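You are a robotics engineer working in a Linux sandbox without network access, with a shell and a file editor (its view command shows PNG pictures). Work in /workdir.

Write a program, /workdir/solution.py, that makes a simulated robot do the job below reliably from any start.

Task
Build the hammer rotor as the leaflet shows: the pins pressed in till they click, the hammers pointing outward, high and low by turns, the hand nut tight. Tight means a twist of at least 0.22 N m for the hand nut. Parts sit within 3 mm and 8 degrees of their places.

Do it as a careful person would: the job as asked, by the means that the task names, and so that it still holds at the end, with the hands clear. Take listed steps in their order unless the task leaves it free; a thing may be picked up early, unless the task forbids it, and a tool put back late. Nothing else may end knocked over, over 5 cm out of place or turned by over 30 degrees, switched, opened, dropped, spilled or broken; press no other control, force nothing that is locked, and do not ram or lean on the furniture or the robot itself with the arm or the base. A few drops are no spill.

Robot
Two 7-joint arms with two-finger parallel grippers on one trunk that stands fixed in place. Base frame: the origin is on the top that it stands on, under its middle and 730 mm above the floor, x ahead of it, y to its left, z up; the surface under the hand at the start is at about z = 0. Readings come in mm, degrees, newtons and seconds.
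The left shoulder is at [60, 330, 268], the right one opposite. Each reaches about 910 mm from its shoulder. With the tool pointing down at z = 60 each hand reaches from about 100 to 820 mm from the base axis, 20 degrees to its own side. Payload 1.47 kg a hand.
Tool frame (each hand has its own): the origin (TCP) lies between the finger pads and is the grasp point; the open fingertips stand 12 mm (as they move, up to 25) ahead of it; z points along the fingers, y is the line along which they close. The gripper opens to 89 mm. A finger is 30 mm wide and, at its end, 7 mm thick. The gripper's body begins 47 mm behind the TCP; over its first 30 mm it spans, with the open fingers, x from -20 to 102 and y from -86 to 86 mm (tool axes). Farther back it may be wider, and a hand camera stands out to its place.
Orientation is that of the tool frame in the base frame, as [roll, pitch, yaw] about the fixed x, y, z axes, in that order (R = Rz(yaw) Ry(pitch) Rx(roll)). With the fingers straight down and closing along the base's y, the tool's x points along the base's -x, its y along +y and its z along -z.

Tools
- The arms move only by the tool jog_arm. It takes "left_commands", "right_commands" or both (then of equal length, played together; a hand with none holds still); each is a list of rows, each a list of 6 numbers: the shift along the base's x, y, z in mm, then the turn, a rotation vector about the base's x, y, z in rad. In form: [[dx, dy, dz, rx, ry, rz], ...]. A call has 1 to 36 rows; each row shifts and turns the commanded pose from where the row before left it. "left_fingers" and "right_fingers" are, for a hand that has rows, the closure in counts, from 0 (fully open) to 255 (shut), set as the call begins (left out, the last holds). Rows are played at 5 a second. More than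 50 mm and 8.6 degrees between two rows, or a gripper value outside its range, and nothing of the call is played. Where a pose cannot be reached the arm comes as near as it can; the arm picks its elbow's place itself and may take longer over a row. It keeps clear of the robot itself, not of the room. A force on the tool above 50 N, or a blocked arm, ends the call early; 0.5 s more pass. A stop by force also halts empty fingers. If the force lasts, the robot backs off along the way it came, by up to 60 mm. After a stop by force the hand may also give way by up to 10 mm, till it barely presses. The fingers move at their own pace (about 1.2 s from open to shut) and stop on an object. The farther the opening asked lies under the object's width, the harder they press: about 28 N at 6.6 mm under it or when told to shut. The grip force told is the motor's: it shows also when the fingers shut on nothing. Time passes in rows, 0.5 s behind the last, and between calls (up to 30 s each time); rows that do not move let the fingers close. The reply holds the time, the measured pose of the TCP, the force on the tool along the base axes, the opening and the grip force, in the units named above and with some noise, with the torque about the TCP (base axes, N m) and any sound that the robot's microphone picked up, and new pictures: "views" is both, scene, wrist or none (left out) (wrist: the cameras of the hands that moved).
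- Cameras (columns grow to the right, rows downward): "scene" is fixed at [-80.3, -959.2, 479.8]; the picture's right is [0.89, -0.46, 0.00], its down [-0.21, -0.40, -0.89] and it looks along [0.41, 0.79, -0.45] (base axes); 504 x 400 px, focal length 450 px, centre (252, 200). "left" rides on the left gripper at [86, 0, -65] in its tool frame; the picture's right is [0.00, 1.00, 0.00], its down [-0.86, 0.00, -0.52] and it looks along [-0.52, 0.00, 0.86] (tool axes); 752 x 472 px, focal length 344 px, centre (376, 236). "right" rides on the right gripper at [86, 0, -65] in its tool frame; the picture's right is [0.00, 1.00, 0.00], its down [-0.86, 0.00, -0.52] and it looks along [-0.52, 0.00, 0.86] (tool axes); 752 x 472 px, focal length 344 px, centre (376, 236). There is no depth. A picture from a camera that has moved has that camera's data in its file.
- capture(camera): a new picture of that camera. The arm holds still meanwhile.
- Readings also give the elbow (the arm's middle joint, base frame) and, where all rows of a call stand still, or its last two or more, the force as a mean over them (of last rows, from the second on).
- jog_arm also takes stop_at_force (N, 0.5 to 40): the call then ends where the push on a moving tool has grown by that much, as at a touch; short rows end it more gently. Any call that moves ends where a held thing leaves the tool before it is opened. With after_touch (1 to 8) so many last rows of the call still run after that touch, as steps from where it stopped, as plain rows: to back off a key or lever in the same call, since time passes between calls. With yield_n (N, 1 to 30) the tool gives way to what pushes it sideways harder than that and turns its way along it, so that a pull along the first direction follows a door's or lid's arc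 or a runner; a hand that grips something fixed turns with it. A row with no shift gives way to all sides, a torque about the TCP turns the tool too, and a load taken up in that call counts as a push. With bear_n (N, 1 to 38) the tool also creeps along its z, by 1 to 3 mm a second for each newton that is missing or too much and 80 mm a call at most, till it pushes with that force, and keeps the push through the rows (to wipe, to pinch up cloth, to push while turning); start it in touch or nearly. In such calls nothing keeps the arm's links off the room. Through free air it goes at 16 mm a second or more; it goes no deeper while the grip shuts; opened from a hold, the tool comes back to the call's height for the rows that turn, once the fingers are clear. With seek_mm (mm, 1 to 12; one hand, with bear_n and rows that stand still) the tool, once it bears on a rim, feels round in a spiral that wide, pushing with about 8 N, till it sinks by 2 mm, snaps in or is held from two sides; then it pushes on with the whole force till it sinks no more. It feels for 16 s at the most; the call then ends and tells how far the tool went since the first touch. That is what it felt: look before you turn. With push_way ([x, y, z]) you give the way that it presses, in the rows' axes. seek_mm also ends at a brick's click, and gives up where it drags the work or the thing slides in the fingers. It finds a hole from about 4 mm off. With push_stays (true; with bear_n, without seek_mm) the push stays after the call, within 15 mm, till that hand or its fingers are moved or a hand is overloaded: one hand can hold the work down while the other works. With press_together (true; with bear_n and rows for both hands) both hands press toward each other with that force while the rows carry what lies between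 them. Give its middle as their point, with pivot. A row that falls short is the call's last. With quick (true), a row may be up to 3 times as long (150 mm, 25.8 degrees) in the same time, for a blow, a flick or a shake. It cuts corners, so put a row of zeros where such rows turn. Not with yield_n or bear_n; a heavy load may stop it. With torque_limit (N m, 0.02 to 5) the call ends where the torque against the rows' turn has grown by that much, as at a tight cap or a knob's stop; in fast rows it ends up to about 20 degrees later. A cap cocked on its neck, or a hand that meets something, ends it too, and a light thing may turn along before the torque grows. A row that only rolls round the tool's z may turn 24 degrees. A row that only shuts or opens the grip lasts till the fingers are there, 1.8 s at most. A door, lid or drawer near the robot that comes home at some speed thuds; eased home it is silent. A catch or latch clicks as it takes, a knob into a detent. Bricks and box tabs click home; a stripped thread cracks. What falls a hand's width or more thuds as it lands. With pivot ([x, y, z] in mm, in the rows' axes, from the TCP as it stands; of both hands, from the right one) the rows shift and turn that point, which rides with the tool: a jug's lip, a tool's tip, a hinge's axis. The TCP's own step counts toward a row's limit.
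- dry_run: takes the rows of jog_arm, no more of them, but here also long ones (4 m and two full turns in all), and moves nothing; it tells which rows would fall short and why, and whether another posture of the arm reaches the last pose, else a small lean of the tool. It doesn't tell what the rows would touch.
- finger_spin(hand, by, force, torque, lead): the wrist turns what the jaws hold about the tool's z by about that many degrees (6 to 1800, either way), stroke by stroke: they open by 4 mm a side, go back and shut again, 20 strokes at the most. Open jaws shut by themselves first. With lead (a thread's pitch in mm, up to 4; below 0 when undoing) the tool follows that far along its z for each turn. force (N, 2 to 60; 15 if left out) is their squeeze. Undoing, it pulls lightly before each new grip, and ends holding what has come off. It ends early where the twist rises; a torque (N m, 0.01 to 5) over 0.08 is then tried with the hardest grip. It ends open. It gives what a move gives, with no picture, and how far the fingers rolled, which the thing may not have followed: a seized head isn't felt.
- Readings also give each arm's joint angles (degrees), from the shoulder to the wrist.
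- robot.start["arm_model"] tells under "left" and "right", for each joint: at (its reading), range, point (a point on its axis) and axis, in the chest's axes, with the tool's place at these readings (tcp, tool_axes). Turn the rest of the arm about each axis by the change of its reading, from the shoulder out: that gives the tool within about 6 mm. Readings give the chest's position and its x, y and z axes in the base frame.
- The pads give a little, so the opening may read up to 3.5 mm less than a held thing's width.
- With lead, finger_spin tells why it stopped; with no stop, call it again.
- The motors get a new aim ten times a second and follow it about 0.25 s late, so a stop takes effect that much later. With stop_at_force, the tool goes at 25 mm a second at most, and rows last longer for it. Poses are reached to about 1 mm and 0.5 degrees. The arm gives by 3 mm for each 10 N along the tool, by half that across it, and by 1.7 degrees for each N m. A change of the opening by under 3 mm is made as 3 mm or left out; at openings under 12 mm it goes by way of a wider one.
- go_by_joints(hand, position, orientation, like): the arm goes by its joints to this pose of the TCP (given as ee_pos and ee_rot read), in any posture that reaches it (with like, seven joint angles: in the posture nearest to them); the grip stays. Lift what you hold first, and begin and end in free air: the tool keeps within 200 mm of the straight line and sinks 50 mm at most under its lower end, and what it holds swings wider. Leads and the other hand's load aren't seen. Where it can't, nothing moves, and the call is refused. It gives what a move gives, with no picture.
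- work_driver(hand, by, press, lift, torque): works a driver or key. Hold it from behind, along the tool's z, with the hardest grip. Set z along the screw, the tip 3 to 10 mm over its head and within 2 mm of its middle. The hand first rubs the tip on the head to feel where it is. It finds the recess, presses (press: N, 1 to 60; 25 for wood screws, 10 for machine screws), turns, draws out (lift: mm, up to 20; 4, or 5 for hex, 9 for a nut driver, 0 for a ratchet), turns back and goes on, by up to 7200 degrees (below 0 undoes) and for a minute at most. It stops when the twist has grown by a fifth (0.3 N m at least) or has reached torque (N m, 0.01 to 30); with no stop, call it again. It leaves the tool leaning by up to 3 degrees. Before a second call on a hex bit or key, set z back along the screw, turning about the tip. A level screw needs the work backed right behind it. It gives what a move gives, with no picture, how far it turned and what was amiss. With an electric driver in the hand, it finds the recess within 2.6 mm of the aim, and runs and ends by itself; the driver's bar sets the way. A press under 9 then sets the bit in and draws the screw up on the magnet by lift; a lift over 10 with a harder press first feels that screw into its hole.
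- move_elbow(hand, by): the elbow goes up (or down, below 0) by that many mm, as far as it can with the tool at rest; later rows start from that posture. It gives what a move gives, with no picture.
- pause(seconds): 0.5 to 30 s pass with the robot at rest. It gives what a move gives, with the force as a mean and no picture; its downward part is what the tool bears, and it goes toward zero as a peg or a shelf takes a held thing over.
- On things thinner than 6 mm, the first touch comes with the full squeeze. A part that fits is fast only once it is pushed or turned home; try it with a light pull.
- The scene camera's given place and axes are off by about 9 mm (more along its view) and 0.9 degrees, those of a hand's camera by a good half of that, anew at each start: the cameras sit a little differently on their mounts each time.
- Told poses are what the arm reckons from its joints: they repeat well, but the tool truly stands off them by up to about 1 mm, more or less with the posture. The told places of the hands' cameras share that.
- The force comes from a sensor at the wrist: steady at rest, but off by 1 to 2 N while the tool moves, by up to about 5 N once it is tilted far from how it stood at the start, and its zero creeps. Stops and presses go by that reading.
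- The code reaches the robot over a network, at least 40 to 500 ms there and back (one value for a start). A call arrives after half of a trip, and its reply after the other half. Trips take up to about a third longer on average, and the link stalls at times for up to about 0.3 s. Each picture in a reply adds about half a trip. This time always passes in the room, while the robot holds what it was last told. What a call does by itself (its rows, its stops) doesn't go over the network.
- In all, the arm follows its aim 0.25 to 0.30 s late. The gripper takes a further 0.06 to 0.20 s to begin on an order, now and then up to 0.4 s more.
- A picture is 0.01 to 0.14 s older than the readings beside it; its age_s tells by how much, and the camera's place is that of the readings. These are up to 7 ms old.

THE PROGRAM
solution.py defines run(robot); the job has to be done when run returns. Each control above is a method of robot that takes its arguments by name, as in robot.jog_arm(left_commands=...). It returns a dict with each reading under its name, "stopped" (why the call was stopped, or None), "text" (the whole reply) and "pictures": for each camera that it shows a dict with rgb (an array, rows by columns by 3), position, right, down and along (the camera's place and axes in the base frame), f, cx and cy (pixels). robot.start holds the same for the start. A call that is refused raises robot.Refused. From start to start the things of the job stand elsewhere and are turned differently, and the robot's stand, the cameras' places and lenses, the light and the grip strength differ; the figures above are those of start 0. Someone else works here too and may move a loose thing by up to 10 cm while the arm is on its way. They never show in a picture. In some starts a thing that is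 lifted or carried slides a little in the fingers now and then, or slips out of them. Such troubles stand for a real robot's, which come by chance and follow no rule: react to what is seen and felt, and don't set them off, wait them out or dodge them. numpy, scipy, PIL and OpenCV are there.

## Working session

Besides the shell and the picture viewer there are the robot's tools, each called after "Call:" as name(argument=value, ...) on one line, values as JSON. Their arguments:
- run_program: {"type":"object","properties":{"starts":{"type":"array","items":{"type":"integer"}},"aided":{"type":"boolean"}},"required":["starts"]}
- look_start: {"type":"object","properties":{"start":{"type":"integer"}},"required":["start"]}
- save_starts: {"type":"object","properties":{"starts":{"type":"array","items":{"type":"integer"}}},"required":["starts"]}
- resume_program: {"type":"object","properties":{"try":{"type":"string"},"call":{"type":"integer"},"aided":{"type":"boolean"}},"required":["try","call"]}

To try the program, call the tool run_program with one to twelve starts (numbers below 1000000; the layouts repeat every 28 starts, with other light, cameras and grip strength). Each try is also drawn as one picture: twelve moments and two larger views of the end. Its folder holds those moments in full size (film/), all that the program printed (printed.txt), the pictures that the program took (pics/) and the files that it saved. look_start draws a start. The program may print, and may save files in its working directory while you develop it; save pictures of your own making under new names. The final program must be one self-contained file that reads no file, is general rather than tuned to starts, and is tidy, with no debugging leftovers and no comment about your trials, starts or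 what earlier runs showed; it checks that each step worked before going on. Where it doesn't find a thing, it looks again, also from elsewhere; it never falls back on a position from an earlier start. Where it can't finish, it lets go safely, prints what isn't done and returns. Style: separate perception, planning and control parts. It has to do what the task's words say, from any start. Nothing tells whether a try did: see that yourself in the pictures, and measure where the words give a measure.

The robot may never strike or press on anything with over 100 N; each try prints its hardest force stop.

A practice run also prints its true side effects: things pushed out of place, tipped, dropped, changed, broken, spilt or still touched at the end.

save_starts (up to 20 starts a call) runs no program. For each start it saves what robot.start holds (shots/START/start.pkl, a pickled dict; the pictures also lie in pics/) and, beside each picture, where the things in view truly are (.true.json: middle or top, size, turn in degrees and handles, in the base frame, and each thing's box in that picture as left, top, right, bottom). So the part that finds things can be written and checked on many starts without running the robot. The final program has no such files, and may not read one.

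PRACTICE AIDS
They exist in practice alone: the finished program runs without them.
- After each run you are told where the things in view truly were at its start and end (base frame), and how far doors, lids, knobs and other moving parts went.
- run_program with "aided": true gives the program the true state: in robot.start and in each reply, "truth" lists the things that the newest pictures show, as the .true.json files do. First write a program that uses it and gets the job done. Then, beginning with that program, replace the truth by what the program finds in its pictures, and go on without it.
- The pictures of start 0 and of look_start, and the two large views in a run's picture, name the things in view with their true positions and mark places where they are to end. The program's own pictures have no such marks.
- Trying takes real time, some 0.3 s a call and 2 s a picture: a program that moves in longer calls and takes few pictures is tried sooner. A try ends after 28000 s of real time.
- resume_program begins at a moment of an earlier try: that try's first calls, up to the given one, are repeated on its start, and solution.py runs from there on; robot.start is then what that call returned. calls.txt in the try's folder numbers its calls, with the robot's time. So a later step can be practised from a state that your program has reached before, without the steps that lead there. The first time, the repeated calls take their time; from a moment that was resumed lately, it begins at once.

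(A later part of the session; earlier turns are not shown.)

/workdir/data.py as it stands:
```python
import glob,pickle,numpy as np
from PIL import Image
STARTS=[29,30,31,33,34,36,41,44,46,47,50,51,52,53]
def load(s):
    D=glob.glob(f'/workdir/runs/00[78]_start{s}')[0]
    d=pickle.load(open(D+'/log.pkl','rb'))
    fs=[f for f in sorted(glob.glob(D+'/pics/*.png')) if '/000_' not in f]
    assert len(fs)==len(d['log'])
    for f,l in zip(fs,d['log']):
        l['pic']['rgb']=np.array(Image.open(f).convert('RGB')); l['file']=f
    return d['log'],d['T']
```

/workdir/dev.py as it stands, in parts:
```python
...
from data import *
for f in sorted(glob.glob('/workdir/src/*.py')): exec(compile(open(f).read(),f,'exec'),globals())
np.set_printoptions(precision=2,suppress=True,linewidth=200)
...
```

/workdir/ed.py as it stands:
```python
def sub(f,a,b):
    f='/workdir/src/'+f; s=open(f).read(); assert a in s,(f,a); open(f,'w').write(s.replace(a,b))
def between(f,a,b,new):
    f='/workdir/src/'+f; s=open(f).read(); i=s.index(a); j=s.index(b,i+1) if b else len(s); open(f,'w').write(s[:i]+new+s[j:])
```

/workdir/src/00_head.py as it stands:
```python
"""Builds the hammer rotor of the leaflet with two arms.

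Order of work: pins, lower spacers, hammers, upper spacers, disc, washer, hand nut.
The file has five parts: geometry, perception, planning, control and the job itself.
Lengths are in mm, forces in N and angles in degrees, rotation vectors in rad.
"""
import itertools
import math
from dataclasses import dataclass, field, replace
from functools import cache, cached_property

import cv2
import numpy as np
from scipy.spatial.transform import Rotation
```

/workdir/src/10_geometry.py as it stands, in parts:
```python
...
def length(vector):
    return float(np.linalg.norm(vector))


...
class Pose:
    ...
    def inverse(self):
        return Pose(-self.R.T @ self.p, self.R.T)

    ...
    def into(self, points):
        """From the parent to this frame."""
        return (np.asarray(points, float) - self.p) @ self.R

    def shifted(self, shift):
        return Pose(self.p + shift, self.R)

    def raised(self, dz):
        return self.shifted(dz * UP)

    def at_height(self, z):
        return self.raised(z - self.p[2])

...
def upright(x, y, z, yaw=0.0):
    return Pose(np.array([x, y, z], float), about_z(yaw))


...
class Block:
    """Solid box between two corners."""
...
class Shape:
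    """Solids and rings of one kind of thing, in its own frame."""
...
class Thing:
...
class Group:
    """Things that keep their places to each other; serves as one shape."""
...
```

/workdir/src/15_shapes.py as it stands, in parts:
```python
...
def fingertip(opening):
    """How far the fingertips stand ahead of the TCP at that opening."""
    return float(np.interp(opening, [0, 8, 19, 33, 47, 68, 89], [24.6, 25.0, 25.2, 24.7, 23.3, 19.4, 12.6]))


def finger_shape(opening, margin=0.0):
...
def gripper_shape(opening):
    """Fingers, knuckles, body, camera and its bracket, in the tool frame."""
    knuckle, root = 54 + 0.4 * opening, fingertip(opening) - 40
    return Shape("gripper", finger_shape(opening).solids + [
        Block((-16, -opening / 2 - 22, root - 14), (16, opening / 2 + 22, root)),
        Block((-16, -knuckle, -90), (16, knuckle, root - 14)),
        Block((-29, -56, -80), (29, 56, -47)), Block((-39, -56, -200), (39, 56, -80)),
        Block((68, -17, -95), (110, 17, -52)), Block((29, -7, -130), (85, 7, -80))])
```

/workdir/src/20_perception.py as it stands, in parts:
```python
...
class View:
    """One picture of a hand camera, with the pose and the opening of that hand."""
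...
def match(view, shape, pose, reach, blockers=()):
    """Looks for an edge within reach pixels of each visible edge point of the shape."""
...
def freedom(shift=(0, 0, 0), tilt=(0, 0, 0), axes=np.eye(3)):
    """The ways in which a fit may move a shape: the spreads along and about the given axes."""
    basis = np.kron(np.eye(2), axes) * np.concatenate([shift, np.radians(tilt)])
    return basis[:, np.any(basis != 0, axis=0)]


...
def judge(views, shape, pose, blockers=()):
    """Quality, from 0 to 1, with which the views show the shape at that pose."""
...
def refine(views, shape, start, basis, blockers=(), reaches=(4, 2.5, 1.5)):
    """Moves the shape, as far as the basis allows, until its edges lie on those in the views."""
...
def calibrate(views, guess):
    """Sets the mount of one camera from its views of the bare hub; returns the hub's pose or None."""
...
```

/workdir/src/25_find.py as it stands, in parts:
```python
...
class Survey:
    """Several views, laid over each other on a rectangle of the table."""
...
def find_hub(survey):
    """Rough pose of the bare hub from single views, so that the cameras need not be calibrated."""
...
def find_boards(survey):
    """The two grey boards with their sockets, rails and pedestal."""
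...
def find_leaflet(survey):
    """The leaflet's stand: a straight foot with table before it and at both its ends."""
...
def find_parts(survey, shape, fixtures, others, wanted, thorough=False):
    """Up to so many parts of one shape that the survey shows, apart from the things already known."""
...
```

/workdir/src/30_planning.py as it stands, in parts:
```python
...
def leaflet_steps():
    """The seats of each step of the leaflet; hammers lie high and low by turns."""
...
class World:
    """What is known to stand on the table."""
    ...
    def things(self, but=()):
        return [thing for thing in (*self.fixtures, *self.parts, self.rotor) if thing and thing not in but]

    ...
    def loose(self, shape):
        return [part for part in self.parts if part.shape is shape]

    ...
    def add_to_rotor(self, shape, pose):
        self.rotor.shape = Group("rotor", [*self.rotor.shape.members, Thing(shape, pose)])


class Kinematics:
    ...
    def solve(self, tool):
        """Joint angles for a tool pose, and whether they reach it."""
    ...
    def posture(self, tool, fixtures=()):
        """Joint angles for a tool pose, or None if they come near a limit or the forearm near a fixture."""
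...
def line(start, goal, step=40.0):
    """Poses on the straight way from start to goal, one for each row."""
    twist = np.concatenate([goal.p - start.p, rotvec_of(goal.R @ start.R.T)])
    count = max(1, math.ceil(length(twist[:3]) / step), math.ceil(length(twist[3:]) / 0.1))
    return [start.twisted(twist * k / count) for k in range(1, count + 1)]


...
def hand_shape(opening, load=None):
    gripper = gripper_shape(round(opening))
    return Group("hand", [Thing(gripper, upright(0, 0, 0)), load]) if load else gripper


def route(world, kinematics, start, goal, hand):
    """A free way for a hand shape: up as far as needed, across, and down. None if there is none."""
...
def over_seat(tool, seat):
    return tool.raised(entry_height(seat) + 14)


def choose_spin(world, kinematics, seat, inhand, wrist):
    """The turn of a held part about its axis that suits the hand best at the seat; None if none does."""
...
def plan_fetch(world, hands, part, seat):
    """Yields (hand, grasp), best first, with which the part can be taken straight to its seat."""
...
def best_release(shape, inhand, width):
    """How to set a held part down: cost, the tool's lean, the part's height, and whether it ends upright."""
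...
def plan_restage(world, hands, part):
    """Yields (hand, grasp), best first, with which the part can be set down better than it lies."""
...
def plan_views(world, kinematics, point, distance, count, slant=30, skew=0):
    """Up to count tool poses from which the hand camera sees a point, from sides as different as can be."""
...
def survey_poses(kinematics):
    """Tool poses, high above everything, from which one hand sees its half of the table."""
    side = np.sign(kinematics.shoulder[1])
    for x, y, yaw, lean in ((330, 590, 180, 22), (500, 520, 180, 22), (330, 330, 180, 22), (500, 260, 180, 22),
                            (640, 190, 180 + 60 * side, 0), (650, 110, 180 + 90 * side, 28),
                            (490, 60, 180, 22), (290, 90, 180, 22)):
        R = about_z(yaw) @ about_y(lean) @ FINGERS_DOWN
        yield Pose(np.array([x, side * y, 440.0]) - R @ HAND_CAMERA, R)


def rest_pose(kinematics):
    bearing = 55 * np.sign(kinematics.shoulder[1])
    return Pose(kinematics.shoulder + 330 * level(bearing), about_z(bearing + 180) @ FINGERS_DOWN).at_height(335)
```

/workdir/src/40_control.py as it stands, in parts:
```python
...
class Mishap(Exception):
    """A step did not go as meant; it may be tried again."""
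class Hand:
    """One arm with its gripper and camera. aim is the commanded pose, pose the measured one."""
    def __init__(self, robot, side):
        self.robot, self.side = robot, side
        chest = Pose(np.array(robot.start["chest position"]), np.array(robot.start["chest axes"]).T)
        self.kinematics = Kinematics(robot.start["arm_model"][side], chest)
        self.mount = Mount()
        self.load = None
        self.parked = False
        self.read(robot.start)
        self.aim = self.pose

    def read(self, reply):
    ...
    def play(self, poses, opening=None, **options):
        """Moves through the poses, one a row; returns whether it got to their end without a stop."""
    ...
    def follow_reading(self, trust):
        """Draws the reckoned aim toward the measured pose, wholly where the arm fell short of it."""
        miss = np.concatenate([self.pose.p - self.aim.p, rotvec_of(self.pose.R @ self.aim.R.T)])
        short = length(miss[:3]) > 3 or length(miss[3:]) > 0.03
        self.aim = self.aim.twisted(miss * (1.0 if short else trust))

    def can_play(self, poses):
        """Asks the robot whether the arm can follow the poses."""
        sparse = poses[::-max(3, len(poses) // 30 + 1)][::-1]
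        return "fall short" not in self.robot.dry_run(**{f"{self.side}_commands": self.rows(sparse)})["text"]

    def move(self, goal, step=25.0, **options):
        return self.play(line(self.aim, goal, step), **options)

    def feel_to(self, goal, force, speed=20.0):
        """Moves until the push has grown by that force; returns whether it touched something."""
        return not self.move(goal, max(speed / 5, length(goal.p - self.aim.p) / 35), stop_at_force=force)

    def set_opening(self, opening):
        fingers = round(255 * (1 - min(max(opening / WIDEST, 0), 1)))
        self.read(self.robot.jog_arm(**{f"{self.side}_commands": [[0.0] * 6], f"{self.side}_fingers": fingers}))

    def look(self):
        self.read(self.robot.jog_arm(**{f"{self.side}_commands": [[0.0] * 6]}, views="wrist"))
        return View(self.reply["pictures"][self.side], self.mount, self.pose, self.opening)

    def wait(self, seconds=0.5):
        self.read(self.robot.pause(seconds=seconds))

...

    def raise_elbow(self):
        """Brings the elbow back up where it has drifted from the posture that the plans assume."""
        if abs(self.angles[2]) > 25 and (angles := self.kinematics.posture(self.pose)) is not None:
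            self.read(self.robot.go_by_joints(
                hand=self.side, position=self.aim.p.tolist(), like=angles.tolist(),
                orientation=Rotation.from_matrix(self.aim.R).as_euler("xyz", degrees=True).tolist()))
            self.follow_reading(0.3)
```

```bash
cd /workdir && cat >> src/40_control.py <<'EOF'
class Crew:
    """Both hands. One works at a time, on planned routes, while the other rests out of its way."""

    def __init__(self, robot):
        self.hands = [Hand(robot, side) for side in ("right", "left")]
        self.world = World([hand.kinematics.shoulder for hand in self.hands])

    def travel(self, hand, goal, opening=None):
        hand.raise_elbow()
        shape = hand_shape(hand.opening if opening is None else opening, hand.load)
        poses = route(self.world, hand.kinematics, hand.aim, goal, shape)
        if poses is None or not hand.can_play(poses):
            raise Mishap(f"the {hand.side} arm has no way to {goal.p.round()}")
        if not hand.play(poses, opening) or length(hand.pose.p - goal.p) > 5:
            raise Mishap(f"the {hand.side} arm stopped on its way: {hand.stopped}")

    def park(self, hand):
        if not hand.parked:
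            self.travel(hand, rest_pose(hand.kinematics))
            hand.parked = True

    def go(self, hand, goal, opening=None):
        for other in self.hands:
            if other is not hand:
                self.park(other)
        self.travel(hand, goal, opening)

    def look_from(self, hand, poses, opening=None):
        """Yields a view from each of the poses that the arm can get to."""
        for pose in poses:
            with suppress(Mishap):
                self.go(hand, pose, opening)
                yield hand.look()


EOF
python3 - <<'EOF'
from ed import *
sub('00_head.py','from dataclasses','from contextlib import suppress\nfrom dataclasses')
EOF
cat > src/50_job.py <<'EOF'
# ======================================================================================
# The job
# ======================================================================================

TABLE = ((0, -800), (960, 800))
SAFE_HEIGHT = 340.0


class Job:
    def __init__(self, robot):
        self.crew = Crew(robot)
        self.hands, self.world = self.crew.hands, self.crew.world
        self.done = []

    def survey(self):
        return [view for hand in self.hands for view in self.crew.look_from(hand, survey_poses(hand.kinematics), 0)]

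    def get_bearings(self):
        world = self.world
        for hand in self.hands:
            hand.move(hand.aim.at_height(max(SAFE_HEIGHT, hand.aim.p[2] + 1)))
        views = self.survey()
        rough = Survey(views, *TABLE)
        hub = find_hub(rough)
        world.rotor = Thing(Group("rotor", [Thing(HUB, upright(0, 0, 0))]), hub)
        body = list(world.fixtures)
        world.fixtures = body + find_leaflet(rough)
        for hand in self.hands[::-1]:
            hub = world.rotor.pose
            poses = [pose for distance, count, skew in ((360, 2, 25), (240, 3, -25))
                     for pose in plan_views(world, hand.kinematics, hub.p + 40 * UP, distance, count, skew=skew)]
            shots = list(self.crew.look_from(hand, poses, 0))
            world.rotor.pose = calibrate(shots, hub)
            print(hand.side, len(poses), len(shots), hand.mount.error.p, world.rotor.pose.p, world.rotor.pose.yaw,
                  [round(judge([v], HUB, world.rotor.pose).quality, 2) for v in shots])
        world.survey = Survey(views, *TABLE)
        world.fixtures = body + find_boards(world.survey) + find_leaflet(world.survey)
        for shape, count in PART_COUNTS.items():
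            world.parts += find_parts(world.survey, shape, world.fixtures, world.parts + [world.rotor], count)
        for part in world.parts:
            print(part.shape.name, part.pose.p.round(1), round(part.pose.tilt), round(part.q, 2))


def run(robot):
    Job(robot).get_bearings()
EOF
cat > dbg.py <<'EOF'


# ---- development harness ----
import pickle, time, base64, traceback, re
np.set_printoptions(precision=2, suppress=True, linewidth=200)
_SHAPES = {v.name: v for v in list(globals().values()) if isinstance(v, Shape)}
_LOG = open('log.txt', 'w')
_print = print
def log(*a):
    _print(*a, file=_LOG, flush=True)
def print(*a):
    log('##', *a); _print(*a)

class Logged:
    def __init__(self, robot):
        self._r, self.start, self.Refused, self.n = robot, robot.start, robot.Refused, 0
    def __getattr__(self, name):
        f = getattr(self._r, name)
        def call(**kw):
            r = f(**kw); self.n += 1
            side = kw.get('hand') or ('left' if 'left_commands' in kw else 'right' if 'right_commands' in kw else self.__dict__.get('last', 'left'))
            self.last = side
            args = {k: (len(v) if 'commands' in k else v) for k, v in kw.items() if k not in ('like', 'position', 'orientation')}
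            if name == 'dry_run':
                if 'fall short' in r['text']: log(self.n, name, args, r['text'][:400])
            else:
                extra = [l for l in r['text'].split('\n') if not re.match(r'(time|left_|right_|chest)', l)]
                log(self.n, 't%.0f cpu%.0f' % (r.get('time', -1), time.process_time()), name, args, r.get(side + '_ee_pos'), r.get(side + '_ee_rot'), 'F', r.get(side + '_force'), 'T', r.get(side + '_torque'),
                    'w', r.get(side + '_grip_width'), r.get(side + '_finger_force'), 'q', np.round(r.get(side + '_joint angles')).astype(int).tolist(), '|', r['stopped'] or '', '|', ' '.join(extra)[:500])
            return r
        return call

def dump(job):
    w = job.world
    t = lambda x: (x.shape.name, x.pose.p.tolist(), x.pose.R.tolist())
    return dict(fixtures=[t(x) for x in w.fixtures], parts=[t(x) for x in w.parts], rotor=t(w.rotor) if w.rotor else None,
                members=[t(x) for x in w.rotor.shape.members] if w.rotor else [], done=list(job.done),
                hands={h.side: (h.mount.error.p.tolist(), h.mount.error.R.tolist(), h.mount.known, h.parked, t(h.load) if h.load else None) for h in job.hands})

class _Bare:
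    def is_bare(self, p, r): return 150 < p[0] < 620

def restore(job, d):
    w = job.world
    P = lambda p, R: Pose(np.array(p), np.array(R))
    t = lambda x: Thing(_SHAPES[x[0]], P(*x[1:]))
    w.fixtures, w.parts = [t(x) for x in d['fixtures']], [t(x) for x in d['parts']]
    w.rotor = Thing(Group('rotor', [t(x) for x in d['members']]), P(*d['rotor'][1:])) if d['rotor'] else None
    w.survey = _Bare()
    job.done[:] = d['done']
    for h in job.hands:
        p, R, k, parked, load = d['hands'][h.side]
        h.mount.error, h.mount.known, h.parked, h.load = P(p, R), k, parked, t(load) if load else None

_REC = []
def mark(job, tag=''):
    _REC.append(dict(n=job.hands[0].robot.n, tag=tag, state=dump(job)))
    log('== mark', job.hands[0].robot.n, tag)

def run(robot):
    robot = Logged(robot)
    job = Job(robot)
    init = View.__init__
    def recording(self, picture, mount, tool, opening):
        init(self, picture, mount, tool, opening)
        _REC.append(dict(n=robot.n, tag='view', side=[h.side for h in job.hands if h.mount is mount][0], pic={k: v for k, v in picture.items() if k != 'rgb'},
                         tool=(tool.p, tool.R), opening=opening, state=dump(job)))
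    View.__init__ = recording
    try:
        if STATE: restore(job, STATE)
        main(job)
    except Exception:
        print(traceback.format_exc())
    mark(job, 'end')
    pickle.dump(dict(rec=_REC, start={k: v for k, v in robot.start.items() if k != 'pictures'}), open('rec.pkl', 'wb'))
EOF
cat > mk.py <<'EOF'
"""mk.py final | mk.py exp.py [run_folder call]  -> solution.py"""
import sys,glob,pickle
s=''.join(open(f).read() for f in sorted(glob.glob('/workdir/src/*.py')))
if sys.argv[1]!='final':
    st=None
    if len(sys.argv)>2:
        R=pickle.load(open(glob.glob(f'/workdir/runs/{sys.argv[2]}*')[0]+'/rec.pkl','rb'))
        r=[r for r in R['rec'] if r['n']<=int(sys.argv[3]) and r['tag']!='view'][-1]; st=r['state']; print('state',r['n'],r['tag'])
        s=s.replace('robot.start["arm_model"]','ARM_MODEL')+'\nARM_MODEL = %r\n'%(R['start'].get('arm_model') or st['arm'],)
    s+=open('/workdir/dbg.py').read()+'\nSTATE = %r\n'%(st,)+open(sys.argv[1]).read()
open('/workdir/solution.py','w').write(s); compile(s,'s','exec')
EOF
cat > e1.py <<'EOF'
def main(job):
    job.get_bearings()
EOF
python3 mk.py e1.py
```

```text
(no output)
```

Call:
run_program(starts=[0], aided=true)

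```text
start 0: the program ran to its end; ended at 2 s after 2 calls; force stops 0; side effects: none; picture: runs/009_start0/film.png
truly, at the start (base frame, mm): rotor hub middle [386.0, -169.0, 53.0], turned -69.0 degrees; short spacer middle [290.0, 71.0, 13.0], turned -104.0 degrees; mill hammer middle [291.0, -388.0, 19.0], turned -3.0 degrees; long spacer middle [491.0, 157.0, 23.0], turned -106.0 degrees; long spacer middle [326.0, 252.0, 23.0], turned -116.0 degrees; mill hammer middle [288.0, -444.0, 19.0], turned -6.0 degrees; short spacer middle [248.0, 52.0, 13.0], turned -14.0 degrees; mill hammer middle [286.0, -500.0, 19.0], turned -5.0 degrees; long spacer middle [512.0, 58.0, 23.0], turned 108.0 degrees; long spacer middle [410.0, 260.0, 23.0], turned -112.0 degrees; mill hammer middle [283.0, -556.0, 19.0], turned -1.0 degrees; rotor disc middle [441.0, -402.0, 20.0], turned -110.0 degrees; rotor washer middle [393.0, -548.0, 17.0], turned -93.0 degrees; hammer pin middle [456.0, 237.0, 43.0], turned -92.0 degrees; hammer pin middle [454.0, 181.0, 43.0], turned -92.0 degrees; hammer pin middle [453.0, 126.0, 43.0], turned -92.0 degrees
truly, at the end (base frame, mm): rotor hub middle [386.0, -169.0, 53.0], turned -69.0 degrees; short spacer middle [290.0, 71.0, 13.0], turned -104.0 degrees; mill hammer middle [291.0, -388.0, 19.0], turned -3.0 degrees; long spacer middle [491.0, 157.0, 23.0], turned -106.0 degrees; long spacer middle [326.0, 252.0, 23.0], turned -116.0 degrees; mill hammer middle [288.0, -444.0, 19.0], turned -6.0 degrees; short spacer middle [248.0, 52.0, 13.0], turned -14.0 degrees; mill hammer middle [286.0, -500.0, 19.0], turned -5.0 degrees; long spacer middle [512.0, 58.0, 23.0], turned 108.0 degrees; long spacer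 middle [410.0, 260.0, 23.0], turned -112.0 degrees; mill hammer middle [283.0, -556.0, 19.0], turned -1.0 degrees; rotor disc middle [441.0, -402.0, 20.0], turned -110.0 degrees; rotor washer middle [393.0, -548.0, 17.0], turned -93.0 degrees; hammer pin middle [456.0, 237.0, 43.0], turned -92.0 degrees; hammer pin middle [454.0, 181.0, 43.0], turned -92.0 degrees; hammer pin middle [453.0, 126.0, 43.0], turned -92.0 degrees
Traceback (most recent call last):
  File "solution.py", line 1593, in run
    main(job)
    ~~~~^^^^^
  File "solution.py", line 1601, in main
    job.get_bearings()
    ~~~~~~~~~~~~~~~~^^
  File "solution.py", line 1499, in get_bearings
    views = self.survey()
  File "solution.py", line 1493, in survey
    return [view for hand in self.hands for view in self.crew.look_from(hand, survey_poses(hand.kinematics), 0)]
                                                    ~~~~~~~~~~~~~~~~~~~^^^^^^^^^^^^^^^^^^^^^^^^^^^^^^^^^^^^^^^^
  File "solution.py", line 1474, in look_from
    self.go(hand, pose, opening)
    ~~~~~~~^^^^^^^^^^^^^^^^^^^^^
  File "solution.py", line 1467, in go
    self.park(other)
    ~~~~~~~~~^^^^^^^
  File "solution.py", line 1461, in park
    self.travel(hand, rest_pose(hand.kinematics))
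    ~~~~~~~~~~~^^^^^^^^^^^^^^^^^^^^^^^^^^^^^^^^^^
  File "solution.py", line 1453, in travel
    poses = route(self.world, hand.kinematics, hand.aim, goal, shape)
  File "solution.py", line 1052, in route
    poses = line(start, first) * (first.p[2] > start.p[2] + 0.1) + across + line(last, goal) * (last.p[2] > goal.p[2] + 0.1)
            ~~~~~~~~~~~~~~~~~~~^~~~~~~~~~~~~~~~~~~~~~~~~~~~~~~~~
TypeError: can't multiply sequence by non-int of type 'numpy.bool'
```

```bash
cd /workdir && python3 - <<'EOF'
from ed import *
sub('30_planning.py','''        poses = line(start, first) * (first.p[2] > start.p[2] + 0.1) + across + line(last, goal) * (last.p[2] > goal.p[2] + 0.1)
''','''        poses = (line(start, first) if height > start.p[2] else []) + across
        poses += line(last, goal) if height > goal.p[2] else []
''')
EOF
cat > t7.py <<'EOF'
# offline planning test
from dev import *
class R0:
    def __init__(s,k): s.start=pickle.load(open(f'shots/{k%28}/start.pkl','rb'))
def offline(s):
    job=Job(R0(s)); w=job.world
    for t in world(s):
        if t.shape is HUB: w.rotor=Thing(Group('rotor',[Thing(HUB,upright(0,0,0))]),t.pose)
        elif t.shape in PART_COUNTS: w.parts.append(t)
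        else: w.fixtures.append(t)
    return job
def go(w,h,goal,opening):
    ps=route(w,h.kinematics,h.aim,goal,hand_shape(opening,h.load))
    h.aim=goal; h.angles=h.kinematics.solve(goal)[0]
    return 'NOWAY' if ps is None else '%d/%d'%(len(ps),max(p.p[2] for p in ps))
if __name__=='__main__':
  for s in map(int,sys.argv[1:]):
    job=offline(s); w=job.world
    for h in job.hands:
        t0=time.time(); h.aim=h.aim.at_height(340)
        ps=list(survey_poses(h.kinematics))+[pose for distance, count, skew in ((360, 2, 25), (240, 3, -25)) for pose in plan_views(w, h.kinematics, w.rotor.pose.p + 40 * UP, distance, count, skew=skew)]
        print(s,h.side,[go(w,h,p,0) for p in [rest_pose(h.kinematics)]+ps+[rest_pose(h.kinematics)]],round(time.time()-t0,1))
    for step in leaflet_steps():
        for seat in step:
            t0=time.time(); part=w.loose(seat.shape)[0]
            pl=next(plan_fetch(w,job.hands,part,seat),None); t1=time.time()
            if pl:
                h,g=pl; a=go(w,h,g.hover,g.opening); w.parts.remove(part); h.load=Thing(part.shape,g.inhand)
                sp=choose_spin(w,h.kinematics,seat,g.inhand,h.angles[6]); q=h.angles[6]
                b=go(w,h,over_seat(w.rotor.pose@seat.pose@upright(0,0,0,sp)@g.inhand.inverse(),seat),g.width); h.load=None
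                print('  ',seat.label,part.pose.p.round(),round(part.pose.tilt),h.side,round(g.cost,1),g.opening,a,b,round(q),round(h.angles[6]),'t %.1f %.1f'%(t1-t0,time.time()-t1))
            else:
                pl=next(plan_restage(w,job.hands,part),None); w.parts.remove(part)
                print('  ',seat.label,part.pose.p.round(),round(part.pose.tilt),'RESTAGE',pl and (pl[0].side,round(pl[1].tool.tilt),pl[1].width,np.array(best_release(part.shape,pl[1].inhand,pl[1].width))),'t %.1f %.1f'%(t1-t0,time.time()-t1))
            w.add_to_rotor(seat.shape,seat.pose)
EOF
python3 t7.py 29 30
```

```text
29 right ['29/339', '8/347', '5/347', '7/347', '5/347', '8/375', 'NOWAY', 'NOWAY', '5/347', '18/343', '15/279', '16/273', '15/175', '15/175', '13/335'] 1.9
29 left ['29/339', '8/347', '5/347', '7/347', '5/347', '8/375', 'NOWAY', 'NOWAY', '5/347', '8/339', '15/279', '29/275', '15/175', '15/175', '17/335'] 1.9Traceback (most recent call last):
  File "/workdir/t7.py", line 25, in <module>
    t0=time.time(); part=w.loose(seat.shape)[0]
                         ~~~~~~~~~~~~~~~~~~~^^^
IndexError: list index out of range
```

```bash
cd /workdir && cat > t8.py <<'EOF'
from t7 import *
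job=offline(29); h=job.hands[1]
print([(t.shape.name,t.pose.p.round()) for t in job.world.things()])
print(h.kinematics.limits.tolist())
for p in survey_poses(h.kinematics): print(p.p,p.yaw,h.kinematics.solve(p))
print(h.kinematics.solve(h.pose),h.angles, h.kinematics.solve(rest_pose(h.kinematics)))
h=job.hands[0];print(h.kinematics.solve(h.pose),h.angles, h.kinematics.solve(rest_pose(h.kinematics)))
EOF
python3 t8.py
```

```text
[('trunk', array([0., 0., 0.])), ('arm foot', array([  60., -330.,    0.])), ('arm foot', array([ 60., 330.,   0.])), ('board', array([366., 250.,   0.])), ('sockets', array([366., 250.,   0.])), ('board', array([ 333., -354.,    0.])), ('rails', array([ 333., -354.,    0.])), ('pedestal', array([ 333., -354.,    0.])), ('leaflet', array([544., -68.,   0.])), ('rotor disc', array([ 366., -270.,   20.])), ('hammer', array([ 239., -272.,   19.])), ('hammer', array([ 241., -328.,   19.])), ('hammer', array([ 246., -440.,   19.])), ('hammer', array([ 244., -384.,   19.])), ('washer', array([ 355., -421.,   17.])), ('hand nut', array([ 480., -434.,   16.])), ('short spacer', array([288., 176.,  13.])), ('short spacer', array([293., 376.,  10.])), ('short spacer', array([184., 151.,   5.])), ('short spacer', array([203., 338.,   9.])), ('long spacer', array([394., 297.,  23.])), ('long spacer', array([488., 190.,  23.])), ('long spacer', array([416., 141.,  23.])), ('long spacer', array([508., 245.,  23.])), ('rotor', array([ 360., -111.,   -7.]))]
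[[-175.0, 175.0], [-116.0, 118.0], [-175.0, 175.0], [-3.0, 181.0], [-175.0, 175.0], [-95.0, 178.0], [-175.0, 175.0]]
[274.61 590.   347.52] -7.016709298534876e-15 (array([-63.32, -37.62,   0.  , 134.95,  20.45,  73.44, -67.61]), np.True_)
[444.61 520.   347.52] -7.016709298534876e-15 (array([-31.51, -24.68,   0.  , 127.93,  13.29,  58.44, -36.66]), np.True_)
[274.61 330.   347.52] -7.016709298534876e-15 (array([ -0.  , -73.8 ,   0.  , 151.74,   0.01,  80.06,  -0.01]), np.True_)
[444.61 260.   347.52] -7.016709298534876e-15 (array([ 12.71, -34.21,   0.  , 135.52,  -5.61,  57.31,  14.84]), np.True_)
[597.   115.52 375.  ] 59.99999999999997 (array([21.77, 24.21,  0.  , 60.63,  0.  , 95.15, 81.76]), np.True_)
[650.    64.58 342.23] 89.99999999999999 (array([ 33.77,  47.5 ,   0.  ,  34.06, -23.15, 112.42, 118.09]), np.False_)
[434.61  60.   347.52] -7.016709298534876e-15 (array([ 42.13, -16.65,   0.  , 120.5 , -16.76,  60.55,  48.41]), np.True_)
[234.61  90.   347.52] -7.016709298534876e-15 (array([ 69.93, -44.66,   0.  , 138.51, -21.  ,  79.02,  72.67]), np.True_)
(array([  20.76,  -17.32,    0.  ,  129.28,    0.01,   68.04, -159.25]), np.True_) [  38.1  -18.1  -15.5  129.2   -5.1   68.3 -154.8] (array([-55.  , -28.91,   0.  , 126.48,   0.01,  82.44,  -0.01]), np.True_)
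(array([  27.93,   -7.85,    0.  ,  117.84,    0.01,   70.  , -151.97]), np.True_) [  42.2   -8.   -13.4  117.8   -2.    70.1 -150.3] (array([-55.02, -28.92,   0.  , 126.47,   0.01,  82.44,  -0.03]), np.True_)
```

```bash
cd /workdir && python3 - <<'EOF'
from ed import *
sub('30_planning.py','(650, 110, 180 + 90 * side, 28)','(590, 130, 180 + 90 * side, 22)')
EOF
python3 t8.py | sed -n 8p; python3 t5.py 29 30 && python3 t7.py 29 30
```

```text
[590.    74.61 347.52] 89.99999999999999 (array([ 34.18,  43.42,   0.  ,  34.98, -19.69, 113.11, 118.22]), np.True_)
29 hub [-3.  0.] [('sock', [366.0, 250.0], 0), ('rail', [334.0, -353.0], 2), ('leaf', [546.0, -65.0], -2)]
    dis1 q0.59 e0.9/0| ham4 q0.58(0.39) e0.8/0| was1 q0.80 e0.8/0| nut1 q0.82 e0.5/0| pin4 q0.53 e0.4/0| sh4 q0.54(0.36) e1.4/1| lo4 q0.76 e0.2/0| t [ 2.  3.  5. 15.]
30 hub [1. 2.] [('sock', [366.0, 199.0], 0), ('rail', [370.0, -411.0], 3), ('leaf', [583.0, -74.0], -5)]
    dis1 q0.69 e0.6/0| ham4 q0.65(0.43) e0.6/0| was1 q0.83(0.39) e0.4/0| nut1 q0.86 e0.0/0?| pin4 q0.54 e0.7/0| sh4 q0.73(0.53) e0.7/0| lo4 q0.63 e0.4/0| t [ 2.  3.  5. 15.]
29 right ['29/339', '8/347', '5/347', '7/347', '5/347', '8/375', '5/369', '12/347', '5/347', '18/344', '15/286', '16/280', '15/182', '15/182', '13/335'] 1.7
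29 left ['29/339', '8/347', '5/347', '7/347', '5/347', '8/375', '5/369', '12/347', '5/347', '8/339', '15/286', '29/283', '15/182', '15/182', '17/335'] 1.3
   pin 1 [450. 278.  43.] 0 left 0 26.0 11/317 13/170 -3 55 t 1.0 0.6
   pin 2 [450. 166.  43.] 0 left 0 26.0 8/145 7/138 57 133 t 0.8 0.4
   pin 3 [450. 334.  43.] 0 left 0 26.0 11/145 35/170 112 -86 t 1.1 1.6
   pin 4 [450. 222.  43.] 0 left 0 26.0 11/145 16/170 -93 -30 t 0.8 1.1Traceback (most recent call last):
  File "/workdir/t7.py", line 33, in <module>
    pl=next(plan_restage(w,job.hands,part),None); w.parts.remove(part)
  File "/workdir/src/30_planning.py", line 418, in plan_restage
    if next(plan_set_down(world, hand.kinematics, load, grasp.width, grasp.tool, [part]), None):
       ~~~~^^^^^^^^^^^^^^^^^^^^^^^^^^^^^^^^^^^^^^^^^^^^^^^^^^^^^^^^^^^^^^^^^^^^^^^^^^^^^^^^^^^^
  File "/workdir/src/30_planning.py", line 389, in plan_set_down
    for spot in itertools.islice(spots, 8):
                ~~~~~~~~~~~~~~~~^^^^^^^^^^
  File "/workdir/src/30_planning.py", line 377, in free_spots
    and (point[2] > 0 or world.survey.is_bare(point, shape.extent + 15))):
                         ^^^^^^^^^^^^^^^^^^^^
AttributeError: 'NoneType' object has no attribute 'is_bare'
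```

```bash
cd /workdir && sed -i 's/^    return job/    w.survey=type("S",(),{"is_bare":lambda s,p,r:150<p[0]<620})()\n    return job/' t7.py && python3 t7.py 29 | tail -15; cat > e1.py <<'EOF'
def main(job):
    job.get_bearings(); mark(job,'bearings')
    w=job.world
    for k,seat in enumerate(leaflet_steps()[0][:1]):
        part=w.loose(PIN)[0]
        hand,grasp=next(plan_fetch(w,job.hands,part,seat))
        job.crew.go(hand,grasp.hover,grasp.opening)
        v=hand.look(); f=refine([v],PIN,part.pose,FLAT,w.things([part]),(6,3,1.5)); print('hover',f.pose.p-part.pose.p,f.quality,f.points)
        tool=grasp.tool.shifted(f.pose.p-part.pose.p); part.pose=f.pose
        print(hand.feel_to(tool,6))
        hand.set_opening(0)
        v=hand.look(); f=refine([v],PIN,part.pose,FLAT,w.things([part]),(6,3,1.5)); print('grip',f.pose.p-part.pose.p,f.quality,f.points)
        ih=hand.pose.inverse()@f.pose; print('inhand',ih.p,grasp.inhand.p)
        w.parts.remove(part); hand.load=Thing(PIN,Pose(ih.p,grasp.inhand.R))
        hand.move(hand.aim.raised(40),8)
        spin=choose_spin(w,hand.kinematics,seat,hand.load.pose,hand.angles[6])
        T=lambda: w.rotor.pose@seat.pose@upright(0,0,0,spin)@hand.load.pose.inverse()
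        job.crew.go(hand,over_seat(T(),seat))
        v=hand.look()
        f=refine([v],PIN,hand.pose@hand.load.pose,freedom((2,1,2),(2,5,0),hand.pose.R),[w.rotor]); print('held',hand.pose.into(f.pose.p),f.pose.tilt,f.quality,f.points)
        f=refine([v],w.rotor.shape,w.rotor.pose,FLAT,[Thing(PIN,f.pose)]); print('rotor',f.pose.p-w.rotor.pose.p,f.pose.yaw-w.rotor.pose.yaw,f.quality,f.points); w.rotor.pose=f.pose
        mark(job,'over')
        t=T(); print('target',t.p)
        hand.feel_to(t.raised(-5),5,8); hand.wait()
        for F in (8,8,8,8):
            hand.feel_to(t.raised(-20),F,4); hand.wait()
        hand.look()
        hand.set_opening(26); hand.move(hand.aim.raised(50)); v=hand.look()
        f=refine([v],w.rotor.shape,w.rotor.pose,FLAT,[]); w.rotor.pose=f.pose
        f=refine([v],PIN,w.rotor.pose@seat.pose,freedom((.3,.3,4)),[w.rotor],(10,6,3,1.5)); print('pin',w.rotor.pose.into(f.pose.p),f.quality)
        print([t for t in hand.reply['truth'] if 'pin' in t['name']])
EOF
python3 mk.py e1.py
```

```text
   lower spacer 2 [288. 176.  13.] 0 RESTAGE ('right', 0, 19.5, array([0., 0., 5., 1.])) t 2.8 5.8
   lower spacer 4 [184. 151.   5.] 0 RESTAGE ('right', 0, 19.5, array([0., 0., 5., 1.])) t 1.7 5.4
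   lower spacer 1 [394. 297.  23.] 0 RESTAGE ('left', 15, 19.5, array([  0.36, -15.  ,  15.  ,   1.  ])) t 2.6 7.6
   lower spacer 3 [488. 190.  23.] 0 RESTAGE ('left', 10, 19.5, array([ 0.16, 10.  , 15.  ,  1.  ])) t 2.8 7.3
   hammer 2 [ 239. -272.   19.] 0 RESTAGE ('left', 15, np.float64(58.0), array([1.5 , 0.  , 6.71, 1.  ])) t 0.2 1.7
   hammer 4 [ 241. -328.   19.] 0 RESTAGE ('right', 15, np.float64(22.0), array([ 1.04, -5.  ,  8.98,  1.  ])) t 0.2 1.7
   hammer 1 [ 246. -440.   19.] 0 RESTAGE ('right', 10, np.float64(22.0), array([0.83, 5.  , 6.66, 1.  ])) t 0.2 1.6
   hammer 3 [ 244. -384.   19.] 0 RESTAGE ('right', 10, np.float64(22.0), array([ 0.83, -5.  ,  6.66,  1.  ])) t 0.2 1.7
   upper spacer 2 [416. 141.  23.] 0 left 0 35.5 12/170 26/126 -101 133 t 1.4 0.7
   upper spacer 4 [508. 245.  23.] 0 left 0 35.5 9/125 22/126 116 -5 t 1.3 0.9
   upper spacer 1 [293. 376.  10.] 35 left 0 35.5 24/170 13/115 28 61 t 0.2 0.7
   upper spacer 3 [203. 338.   9.] 89 RESTAGE ('left', 35, 19.5, array([ 6.23, 15.  , 10.74,  1.  ])) t 0.0 1.8
   rotor disc [ 366. -270.   20.] 0 right 0 51.5 10/312 6/157 7 32 t 1.8 0.4
   washer [ 355. -421.   17.] 0 right 0 50.0 8/151 9/145 34 32 t 1.3 0.5
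   hand nut [ 480. -434.   16.] 0 right 0 56.0 11/141 12/149 31 32 t 0.9 0.6
```

Call:
run_program(starts=[0], aided=true)

```text
start 0: the program crashed; ended at 11 s after 5 calls; force stops 0; side effects: none; picture: runs/010_start0/film.png
truly, at the start (base frame, mm): rotor hub middle [386.0, -169.0, 53.0], turned -69.0 degrees; short spacer middle [290.0, 71.0, 13.0], turned -104.0 degrees; mill hammer middle [291.0, -388.0, 19.0], turned -3.0 degrees; long spacer middle [491.0, 157.0, 23.0], turned -106.0 degrees; long spacer middle [326.0, 252.0, 23.0], turned -116.0 degrees; mill hammer middle [288.0, -444.0, 19.0], turned -6.0 degrees; short spacer middle [248.0, 52.0, 13.0], turned -14.0 degrees; mill hammer middle [286.0, -500.0, 19.0], turned -5.0 degrees; long spacer middle [512.0, 58.0, 23.0], turned 108.0 degrees; long spacer middle [410.0, 260.0, 23.0], turned -112.0 degrees; mill hammer middle [283.0, -556.0, 19.0], turned -1.0 degrees; rotor disc middle [441.0, -402.0, 20.0], turned -110.0 degrees; rotor washer middle [393.0, -548.0, 17.0], turned -93.0 degrees; hammer pin middle [456.0, 237.0, 43.0], turned -92.0 degrees; hammer pin middle [454.0, 181.0, 43.0], turned -92.0 degrees; hammer pin middle [453.0, 126.0, 43.0], turned -92.0 degrees
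truly, at the end (base frame, mm): rotor hub middle [386.0, -169.0, 53.0], turned -69.0 degrees; short spacer middle [290.0, 71.0, 13.0], turned -104.0 degrees; mill hammer middle [291.0, -388.0, 19.0], turned -3.0 degrees; long spacer middle [491.0, 157.0, 23.0], turned -106.0 degrees; long spacer middle [326.0, 252.0, 23.0], turned -116.0 degrees; mill hammer middle [288.0, -444.0, 19.0], turned -6.0 degrees; short spacer middle [248.0, 52.0, 13.0], turned -14.0 degrees; mill hammer middle [286.0, -500.0, 19.0], turned -5.0 degrees; long spacer middle [512.0, 58.0, 23.0], turned 108.0 degrees; long spacer middle [410.0, 260.0, 23.0], turned -112.0 degrees; mill hammer middle [283.0, -556.0, 19.0], turned -1.0 degrees; rotor disc middle [441.0, -402.0, 20.0], turned -110.0 degrees; rotor washer middle [393.0, -548.0, 17.0], turned -93.0 degrees; hammer pin middle [456.0, 237.0, 43.0], turned -92.0 degrees; hammer pin middle [454.0, 181.0, 43.0], turned -92.0 degrees; hammer pin middle [453.0, 126.0, 43.0], turned -92.0 degrees
Traceback (most recent call last):
  File "solution.py", line 1594, in run
    main(job)
    ~~~~^^^^^
  File "solution.py", line 1602, in main
    job.get_bearings(); mark(job,'bearings')
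    ~~~~~~~~~~~~~~~~^^
  File "solution.py", line 1505, in get_bearings
    world.fixtures = body + find_leaflet(rough)
                            ~~~~~~~~~~~~^^^^^^^
  File "solution.py", line 802, in find_leaflet
    shows_table = survey.is_table(survey.colour_layers)
                                  ^^^^^^^^^^^^^^^^^^^^
  File "solution.py", line 658, in colour_layers
    return np.stack([np.where(valid[..., None], image, np.nan)
           ~~~~~~~~^^^^^^^^^^^^^^^^^^^^^^^^^^^^^^^^^^^^^^^^^^^
ValueError: need at least one array to stack

Traceback (most recent call last):
  File "solution.py", line 1597, in run
    mark(job, 'end')
    ~~~~^^^^^^^^^^^^
  File "solution.py", line 1580, in mark
    _REC.append(dict(n=job.hands[0].robot.n, tag=tag, state=dump(job)))
                                                            ~~~~^^^^^
  File "solution.py", line 1559, in dump
    return dict(fixtures=[t(x) for x in w.fixtures], parts=[t(x) for x in w.parts], rotor=t(w.rotor) if w.rotor else None,
                                                                                          ~^^^^^^^^^
  File "solution.py", line 1558, in <lambda>
    t = lambda x: (x.shape.name, x.pose.p.tolist(), x.pose.R.tolist())
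                                 ^^^^^^^^
AttributeError: 'NoneType' object has no attribute 'p'
```

```bash
cd /workdir && head -c 3000 runs/010_start0/log.txt; cat runs/010_start0/calls.txt | head
```

```text
1 t1 cpu1 jog_arm {'right_commands': 4} [556.8, -320.0, 340.2] [180.0, 0.2, 179.9] F [0.1, 0.5, 0.1] T [-0.08, 0.01, 0.0] w 88.9 0.0 q [109, -34, -84, 92, -33, 91, -154] |  | right joints allow a turn about the tool's z of: [350.0, -40.0]
2 t2 cpu1 jog_arm {'left_commands': 1} [381.4, 86.4, 354.7] [-180.0, 0.0, 179.9] F [-0.1, 0.0, 0.1] T [0.01, -0.01, 0.0] w 88.9 0.0 q [37, -14, 0, 111, 0, 83, -143] |  | left joints allow a turn about the tool's z of: [30.0, -330.0]
4 t9 cpu1 jog_arm {'left_commands': 29} [248.6, 600.2, 334.7] [180.0, 0.1, 55.3] F [0.4, -0.1, 0.3] T [0.02, 0.02, 0.0] w 88.9 0.1 q [-38, -30, -12, 126, -6, 83, 7] |  | left joints allow a turn about the tool's z of: [250.0, -240.0]
5 dry_run {'right_commands': 12} right hand would fall short: row 11, 12 (row 11: joint 1 at its end (1 is at the shoulder); short by 16.0 mm and 16.0 degrees; another posture of the arm reaches the last pose)
## Traceback (most recent call last):
  File "solution.py", line 1594, in run
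    main(job)
    ~~~~^^^^^
  File "solution.py", line 1602, in main
    job.get_bearings(); mark(job,'bearings')
    ~~~~~~~~~~~~~~~~^^
  File "solution.py", line 1505, in get_bearings
    world.fixtures = body + find_leaflet(rough)
                            ~~~~~~~~~~~~^^^^^^^
  File "solution.py", line 802, in find_leaflet
    shows_table = survey.is_table(survey.colour_layers)
                                  ^^^^^^^^^^^^^^^^^^^^
    val = self.func(instance)
  File "solution.py", line 658, in colour_layers
    return np.stack([np.where(valid[..., None], image, np.nan)
           ~~~~~~~~^^^^^^^^^^^^^^^^^^^^^^^^^^^^^^^^^^^^^^^^^^^
                     for _, image, valid in self.layers(2, BOARD_TOP, lambda view: view.colours)])
                     ^^^^^^^^^^^^^^^^^^^^^^^^^^^^^^^^^^^^^^^^^^^^^^^^^^^^^^^^^^^^^^^^^^^^^^^^^^^^^
    raise ValueError('need at least one array to stack')
ValueError: need at least one array to stack

1 1.4 s jog_arm
2 2.3 s jog_arm
3 2.5 s dry_run
4 8.9 s jog_arm
5 10.6 s dry_run
```

```bash
cd /workdir && python3 - <<'EOF'
from ed import *
between('15_shapes.py','    knuckle, root = 54',None,'''    knuckle, root, inner = 54 + 0.4 * opening, fingertip(opening) - 40, opening / 2
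    links = [Block((-16, min(side * near, side * far), back), (16, max(side * near, side * far), front))
             for near, far, back, front in ((inner, inner + 22, root - 14, root), (min(inner, 10), knuckle, -90, root - 14))
             for side in (1, -1)]
    return Shape("gripper", finger_shape(opening).solids + links + [
        Block((-29, -56, -80), (29, 56, -47)), Block((-39, -56, -200), (39, 56, -80)),
        Block((68, -17, -95), (110, 17, -52)), Block((29, -7, -130), (85, 7, -80))])


''')
between('40_control.py','    def raise_elbow','class Crew','''    def go_by_joints(self, goal):
        """Goes to a pose in free air, and into the posture that the plans assume."""
        self.read(self.robot.go_by_joints(
            hand=self.side, position=goal.p.tolist(), like=self.kinematics.solve(goal)[0].tolist(),
            orientation=Rotation.from_matrix(goal.R).as_euler("xyz", degrees=True).tolist()))
        self.aim = goal
        self.follow_reading(0.3)


''')
between('40_control.py','    def travel','    def park','''    def unwind(self, hand):
        """Lifts the hand over everything and brings its arm into the resting posture."""
        rest = rest_pose(hand.kinematics)
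        hand.move(hand.aim.at_height(rest.p[2]))
        hand.go_by_joints(rest)
        hand.parked = True

    def playable_route(self, hand, goal, opening):
        shape = hand_shape(hand.opening if opening is None else opening, hand.load)
        poses = route(self.world, hand.kinematics, hand.aim, goal, shape)
        return poses if poses and hand.can_play(poses) else None

    def travel(self, hand, goal, opening=None):
        poses = self.playable_route(hand, goal, opening)
        if not hand.parked and not hand.load and (poses is None or abs(hand.angles[2]) > 35):
            self.unwind(hand)
            poses = self.playable_route(hand, goal, opening)
        if poses is None:
            raise Mishap(f"the {hand.side} arm has no way to {goal.p.round()}")
        if not hand.play(poses, opening) or length(hand.pose.p - goal.p) > 5:
            raise Mishap(f"the {hand.side} arm stopped on its way: {hand.stopped}")

''')
sub('30_planning.py','.at_height(335)','.at_height(370)')
sub('50_job.py','''            hand.move(hand.aim.at_height(max(SAFE_HEIGHT, hand.aim.p[2] + 1)))
''','''            self.crew.unwind(hand)
''')
EOF
python3 t7.py 29 | tail -15; python3 mk.py e1.py
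```

```text
   lower spacer 2 [288. 176.  13.] 0 left 0 35.5 13/170 19/115 -26 143 t 1.1 0.6
   lower spacer 4 [184. 151.   5.] 0 right 0 35.5 20/356 21/170 -1 86 t 1.0 1.4
   lower spacer 1 [394. 297.  23.] 0 left 0 35.5 9/116 10/126 119 85 t 1.8 0.3
   lower spacer 3 [488. 190.  23.] 0 left 0.3 35.5 8/124 23/170 21 -86 t 0.9 1.3
   hammer 2 [ 239. -272.   19.] 0 left 0.9 38.0 19/125 13/170 75 -17 t 0.3 1.3
   hammer 4 [ 241. -328.   19.] 0 left 0.9 38.0 13/170 9/114 75 -14 t 0.2 0.7
   hammer 1 [ 246. -440.   19.] 0 RESTAGE ('right', 10, np.float64(22.0), array([0.83, 5.  , 6.66, 1.  ])) t 0.4 2.0
   hammer 3 [ 244. -384.   19.] 0 RESTAGE ('right', 10, np.float64(22.0), array([ 0.83, -5.  ,  6.66,  1.  ])) t 0.6 2.4
   upper spacer 2 [416. 141.  23.] 0 left 0 35.5 16/170 8/126 49 133 t 1.2 0.4
   upper spacer 4 [508. 245.  23.] 0 left 0 35.5 9/125 22/126 116 -5 t 1.0 0.9
   upper spacer 1 [293. 376.  10.] 35 left 0 35.5 24/170 13/115 28 61 t 0.3 1.3
   upper spacer 3 [203. 338.   9.] 89 RESTAGE ('left', 35, 19.5, array([ 6.23, 15.  , 10.74,  1.  ])) t 0.0 2.7
   rotor disc [ 366. -270.   20.] 0 right 0 51.5 3/114 6/157 82 107 t 1.5 0.4
   washer [ 355. -421.   17.] 0 right 0 50.0 8/151 9/145 109 107 t 1.8 0.7
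   hand nut [ 480. -434.   16.] 0 right 0 56.0 9/140 12/149 106 107 t 1.2 0.7
```

Call:
run_program(starts=[0], aided=true)

```text
start 0: the program ran to its end; ended at 284 s after 157 calls; force stops 0; side effects: none; picture: runs/011_start0/film.png
truly, at the start (base frame, mm): rotor hub middle [386.0, -169.0, 53.0], turned -69.0 degrees; short spacer middle [290.0, 71.0, 13.0], turned -104.0 degrees; mill hammer middle [291.0, -388.0, 19.0], turned -3.0 degrees; long spacer middle [491.0, 157.0, 23.0], turned -106.0 degrees; long spacer middle [326.0, 252.0, 23.0], turned -116.0 degrees; mill hammer middle [288.0, -444.0, 19.0], turned -6.0 degrees; short spacer middle [248.0, 52.0, 13.0], turned -14.0 degrees; mill hammer middle [286.0, -500.0, 19.0], turned -5.0 degrees; long spacer middle [512.0, 58.0, 23.0], turned 108.0 degrees; long spacer middle [410.0, 260.0, 23.0], turned -112.0 degrees; mill hammer middle [283.0, -556.0, 19.0], turned -1.0 degrees; rotor disc middle [441.0, -402.0, 20.0], turned -110.0 degrees; rotor washer middle [393.0, -548.0, 17.0], turned -93.0 degrees; hammer pin middle [456.0, 237.0, 43.0], turned -92.0 degrees; hammer pin middle [454.0, 181.0, 43.0], turned -92.0 degrees; hammer pin middle [453.0, 126.0, 43.0], turned -92.0 degrees
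truly, at the end (base frame, mm): rotor hub middle [386.0, -169.0, 53.0], turned -69.0 degrees; short spacer middle [290.0, 71.0, 13.0], turned -104.0 degrees; mill hammer middle [291.0, -388.0, 19.0], turned -3.0 degrees; long spacer middle [491.0, 157.0, 23.0], turned -106.0 degrees; long spacer middle [326.0, 252.0, 23.0], turned -116.0 degrees; mill hammer middle [288.0, -444.0, 19.0], turned -6.0 degrees; short spacer middle [110.0, 45.0, 5.0], turned 103.0 degrees; short spacer middle [248.0, 52.0, 13.0], turned -14.0 degrees; mill hammer middle [286.0, -500.0, 19.0], turned -5.0 degrees; long spacer middle [512.0, 58.0, 23.0], turned 108.0 degrees; long spacer middle [410.0, 260.0, 23.0], turned -112.0 degrees; mill hammer middle [283.0, -556.0, 19.0], turned -1.0 degrees; short spacer middle [227.0, 206.0, 13.0], turned 123.0 degrees; rotor disc middle [441.0, -402.0, 20.0], turned -110.0 degrees; rotor washer middle [393.0, -548.0, 17.0], turned -93.0 degrees; hammer pin middle [425.0, -154.0, 43.0], turned -72.0 degrees
left 5 5 [1.78 2.64 9.96] [ 385.06 -169.24    0.  ] 20.736544055344417 [0.69, 0.65, 0.74, 0.67, 0.69]
right 5 5 [ 2.75  1.98 15.06] [ 385.93 -169.32    0.  ] 20.664545987887024 [0.59, 0.67, 0.7, 0.65, 0.69]
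rotor disc [ 440.4 -402.7   20. ] 0 0.56
hammer [ 291.  -388.8   19. ] 0 0.64
hammer [ 282.1 -556.3   19. ] 0 0.65
hammer [ 288.1 -444.5   19. ] 0 0.61
hammer [ 285.1 -500.2   19. ] 0 0.58
washer [ 392.7 -548.4   17. ] 0 0.85
hand nut [ 493.4 -531.5   16. ] 0 0.73
pin [455.1 237.1  43. ] 0 0.51
pin [453.6 181.2  43. ] 0 0.5
pin [450.1  69.5  43. ] 0 0.49
pin [452.3 125.5  43. ] 0 0.46
short spacer [289.3  71.5  13. ] 0 0.73
short spacer [247.6  51.9  13. ] 0 0.71
short spacer [226.5 206.7  13. ] 0 0.7
short spacer [109.2  45.9   5. ] 0 0.6
long spacer [408.9 259.6  23. ] 0 0.81
long spacer [325.6 252.4  23. ] 0 0.8
long spacer [489.8 157.2  23. ] 0 0.78
long spacer [510.7  57.6  23. ] 0 0.76
hover [-0.13  0.04  0.  ] 0.6543057609736577 78
False
grip [ 0.22 -0.45  0.  ] 0.47963372773878665 57
inhand [ 0.08  0.68 31.1 ] [ 0.    0.   32.04]
held [-1.81  0.38 32.52] 0.4041367155807155 0.544692465021315 80
rotor [-1.29 -0.36  0.  ] -0.43302258659279147 0.6977752884116729 141
target [ 423.9  -154.48   70.1 ]
pin [42.12  0.27 42.97] 0.6698234085772063
[{'name': 'hammer pin', 'centre': [425.0, -154.0, 43.0], 'size': [10.0, 10.0, 70.0], 'yaw': -72.0, 'tilt': 0, 'foot_top_z': [8.0, 78.0]}]
```

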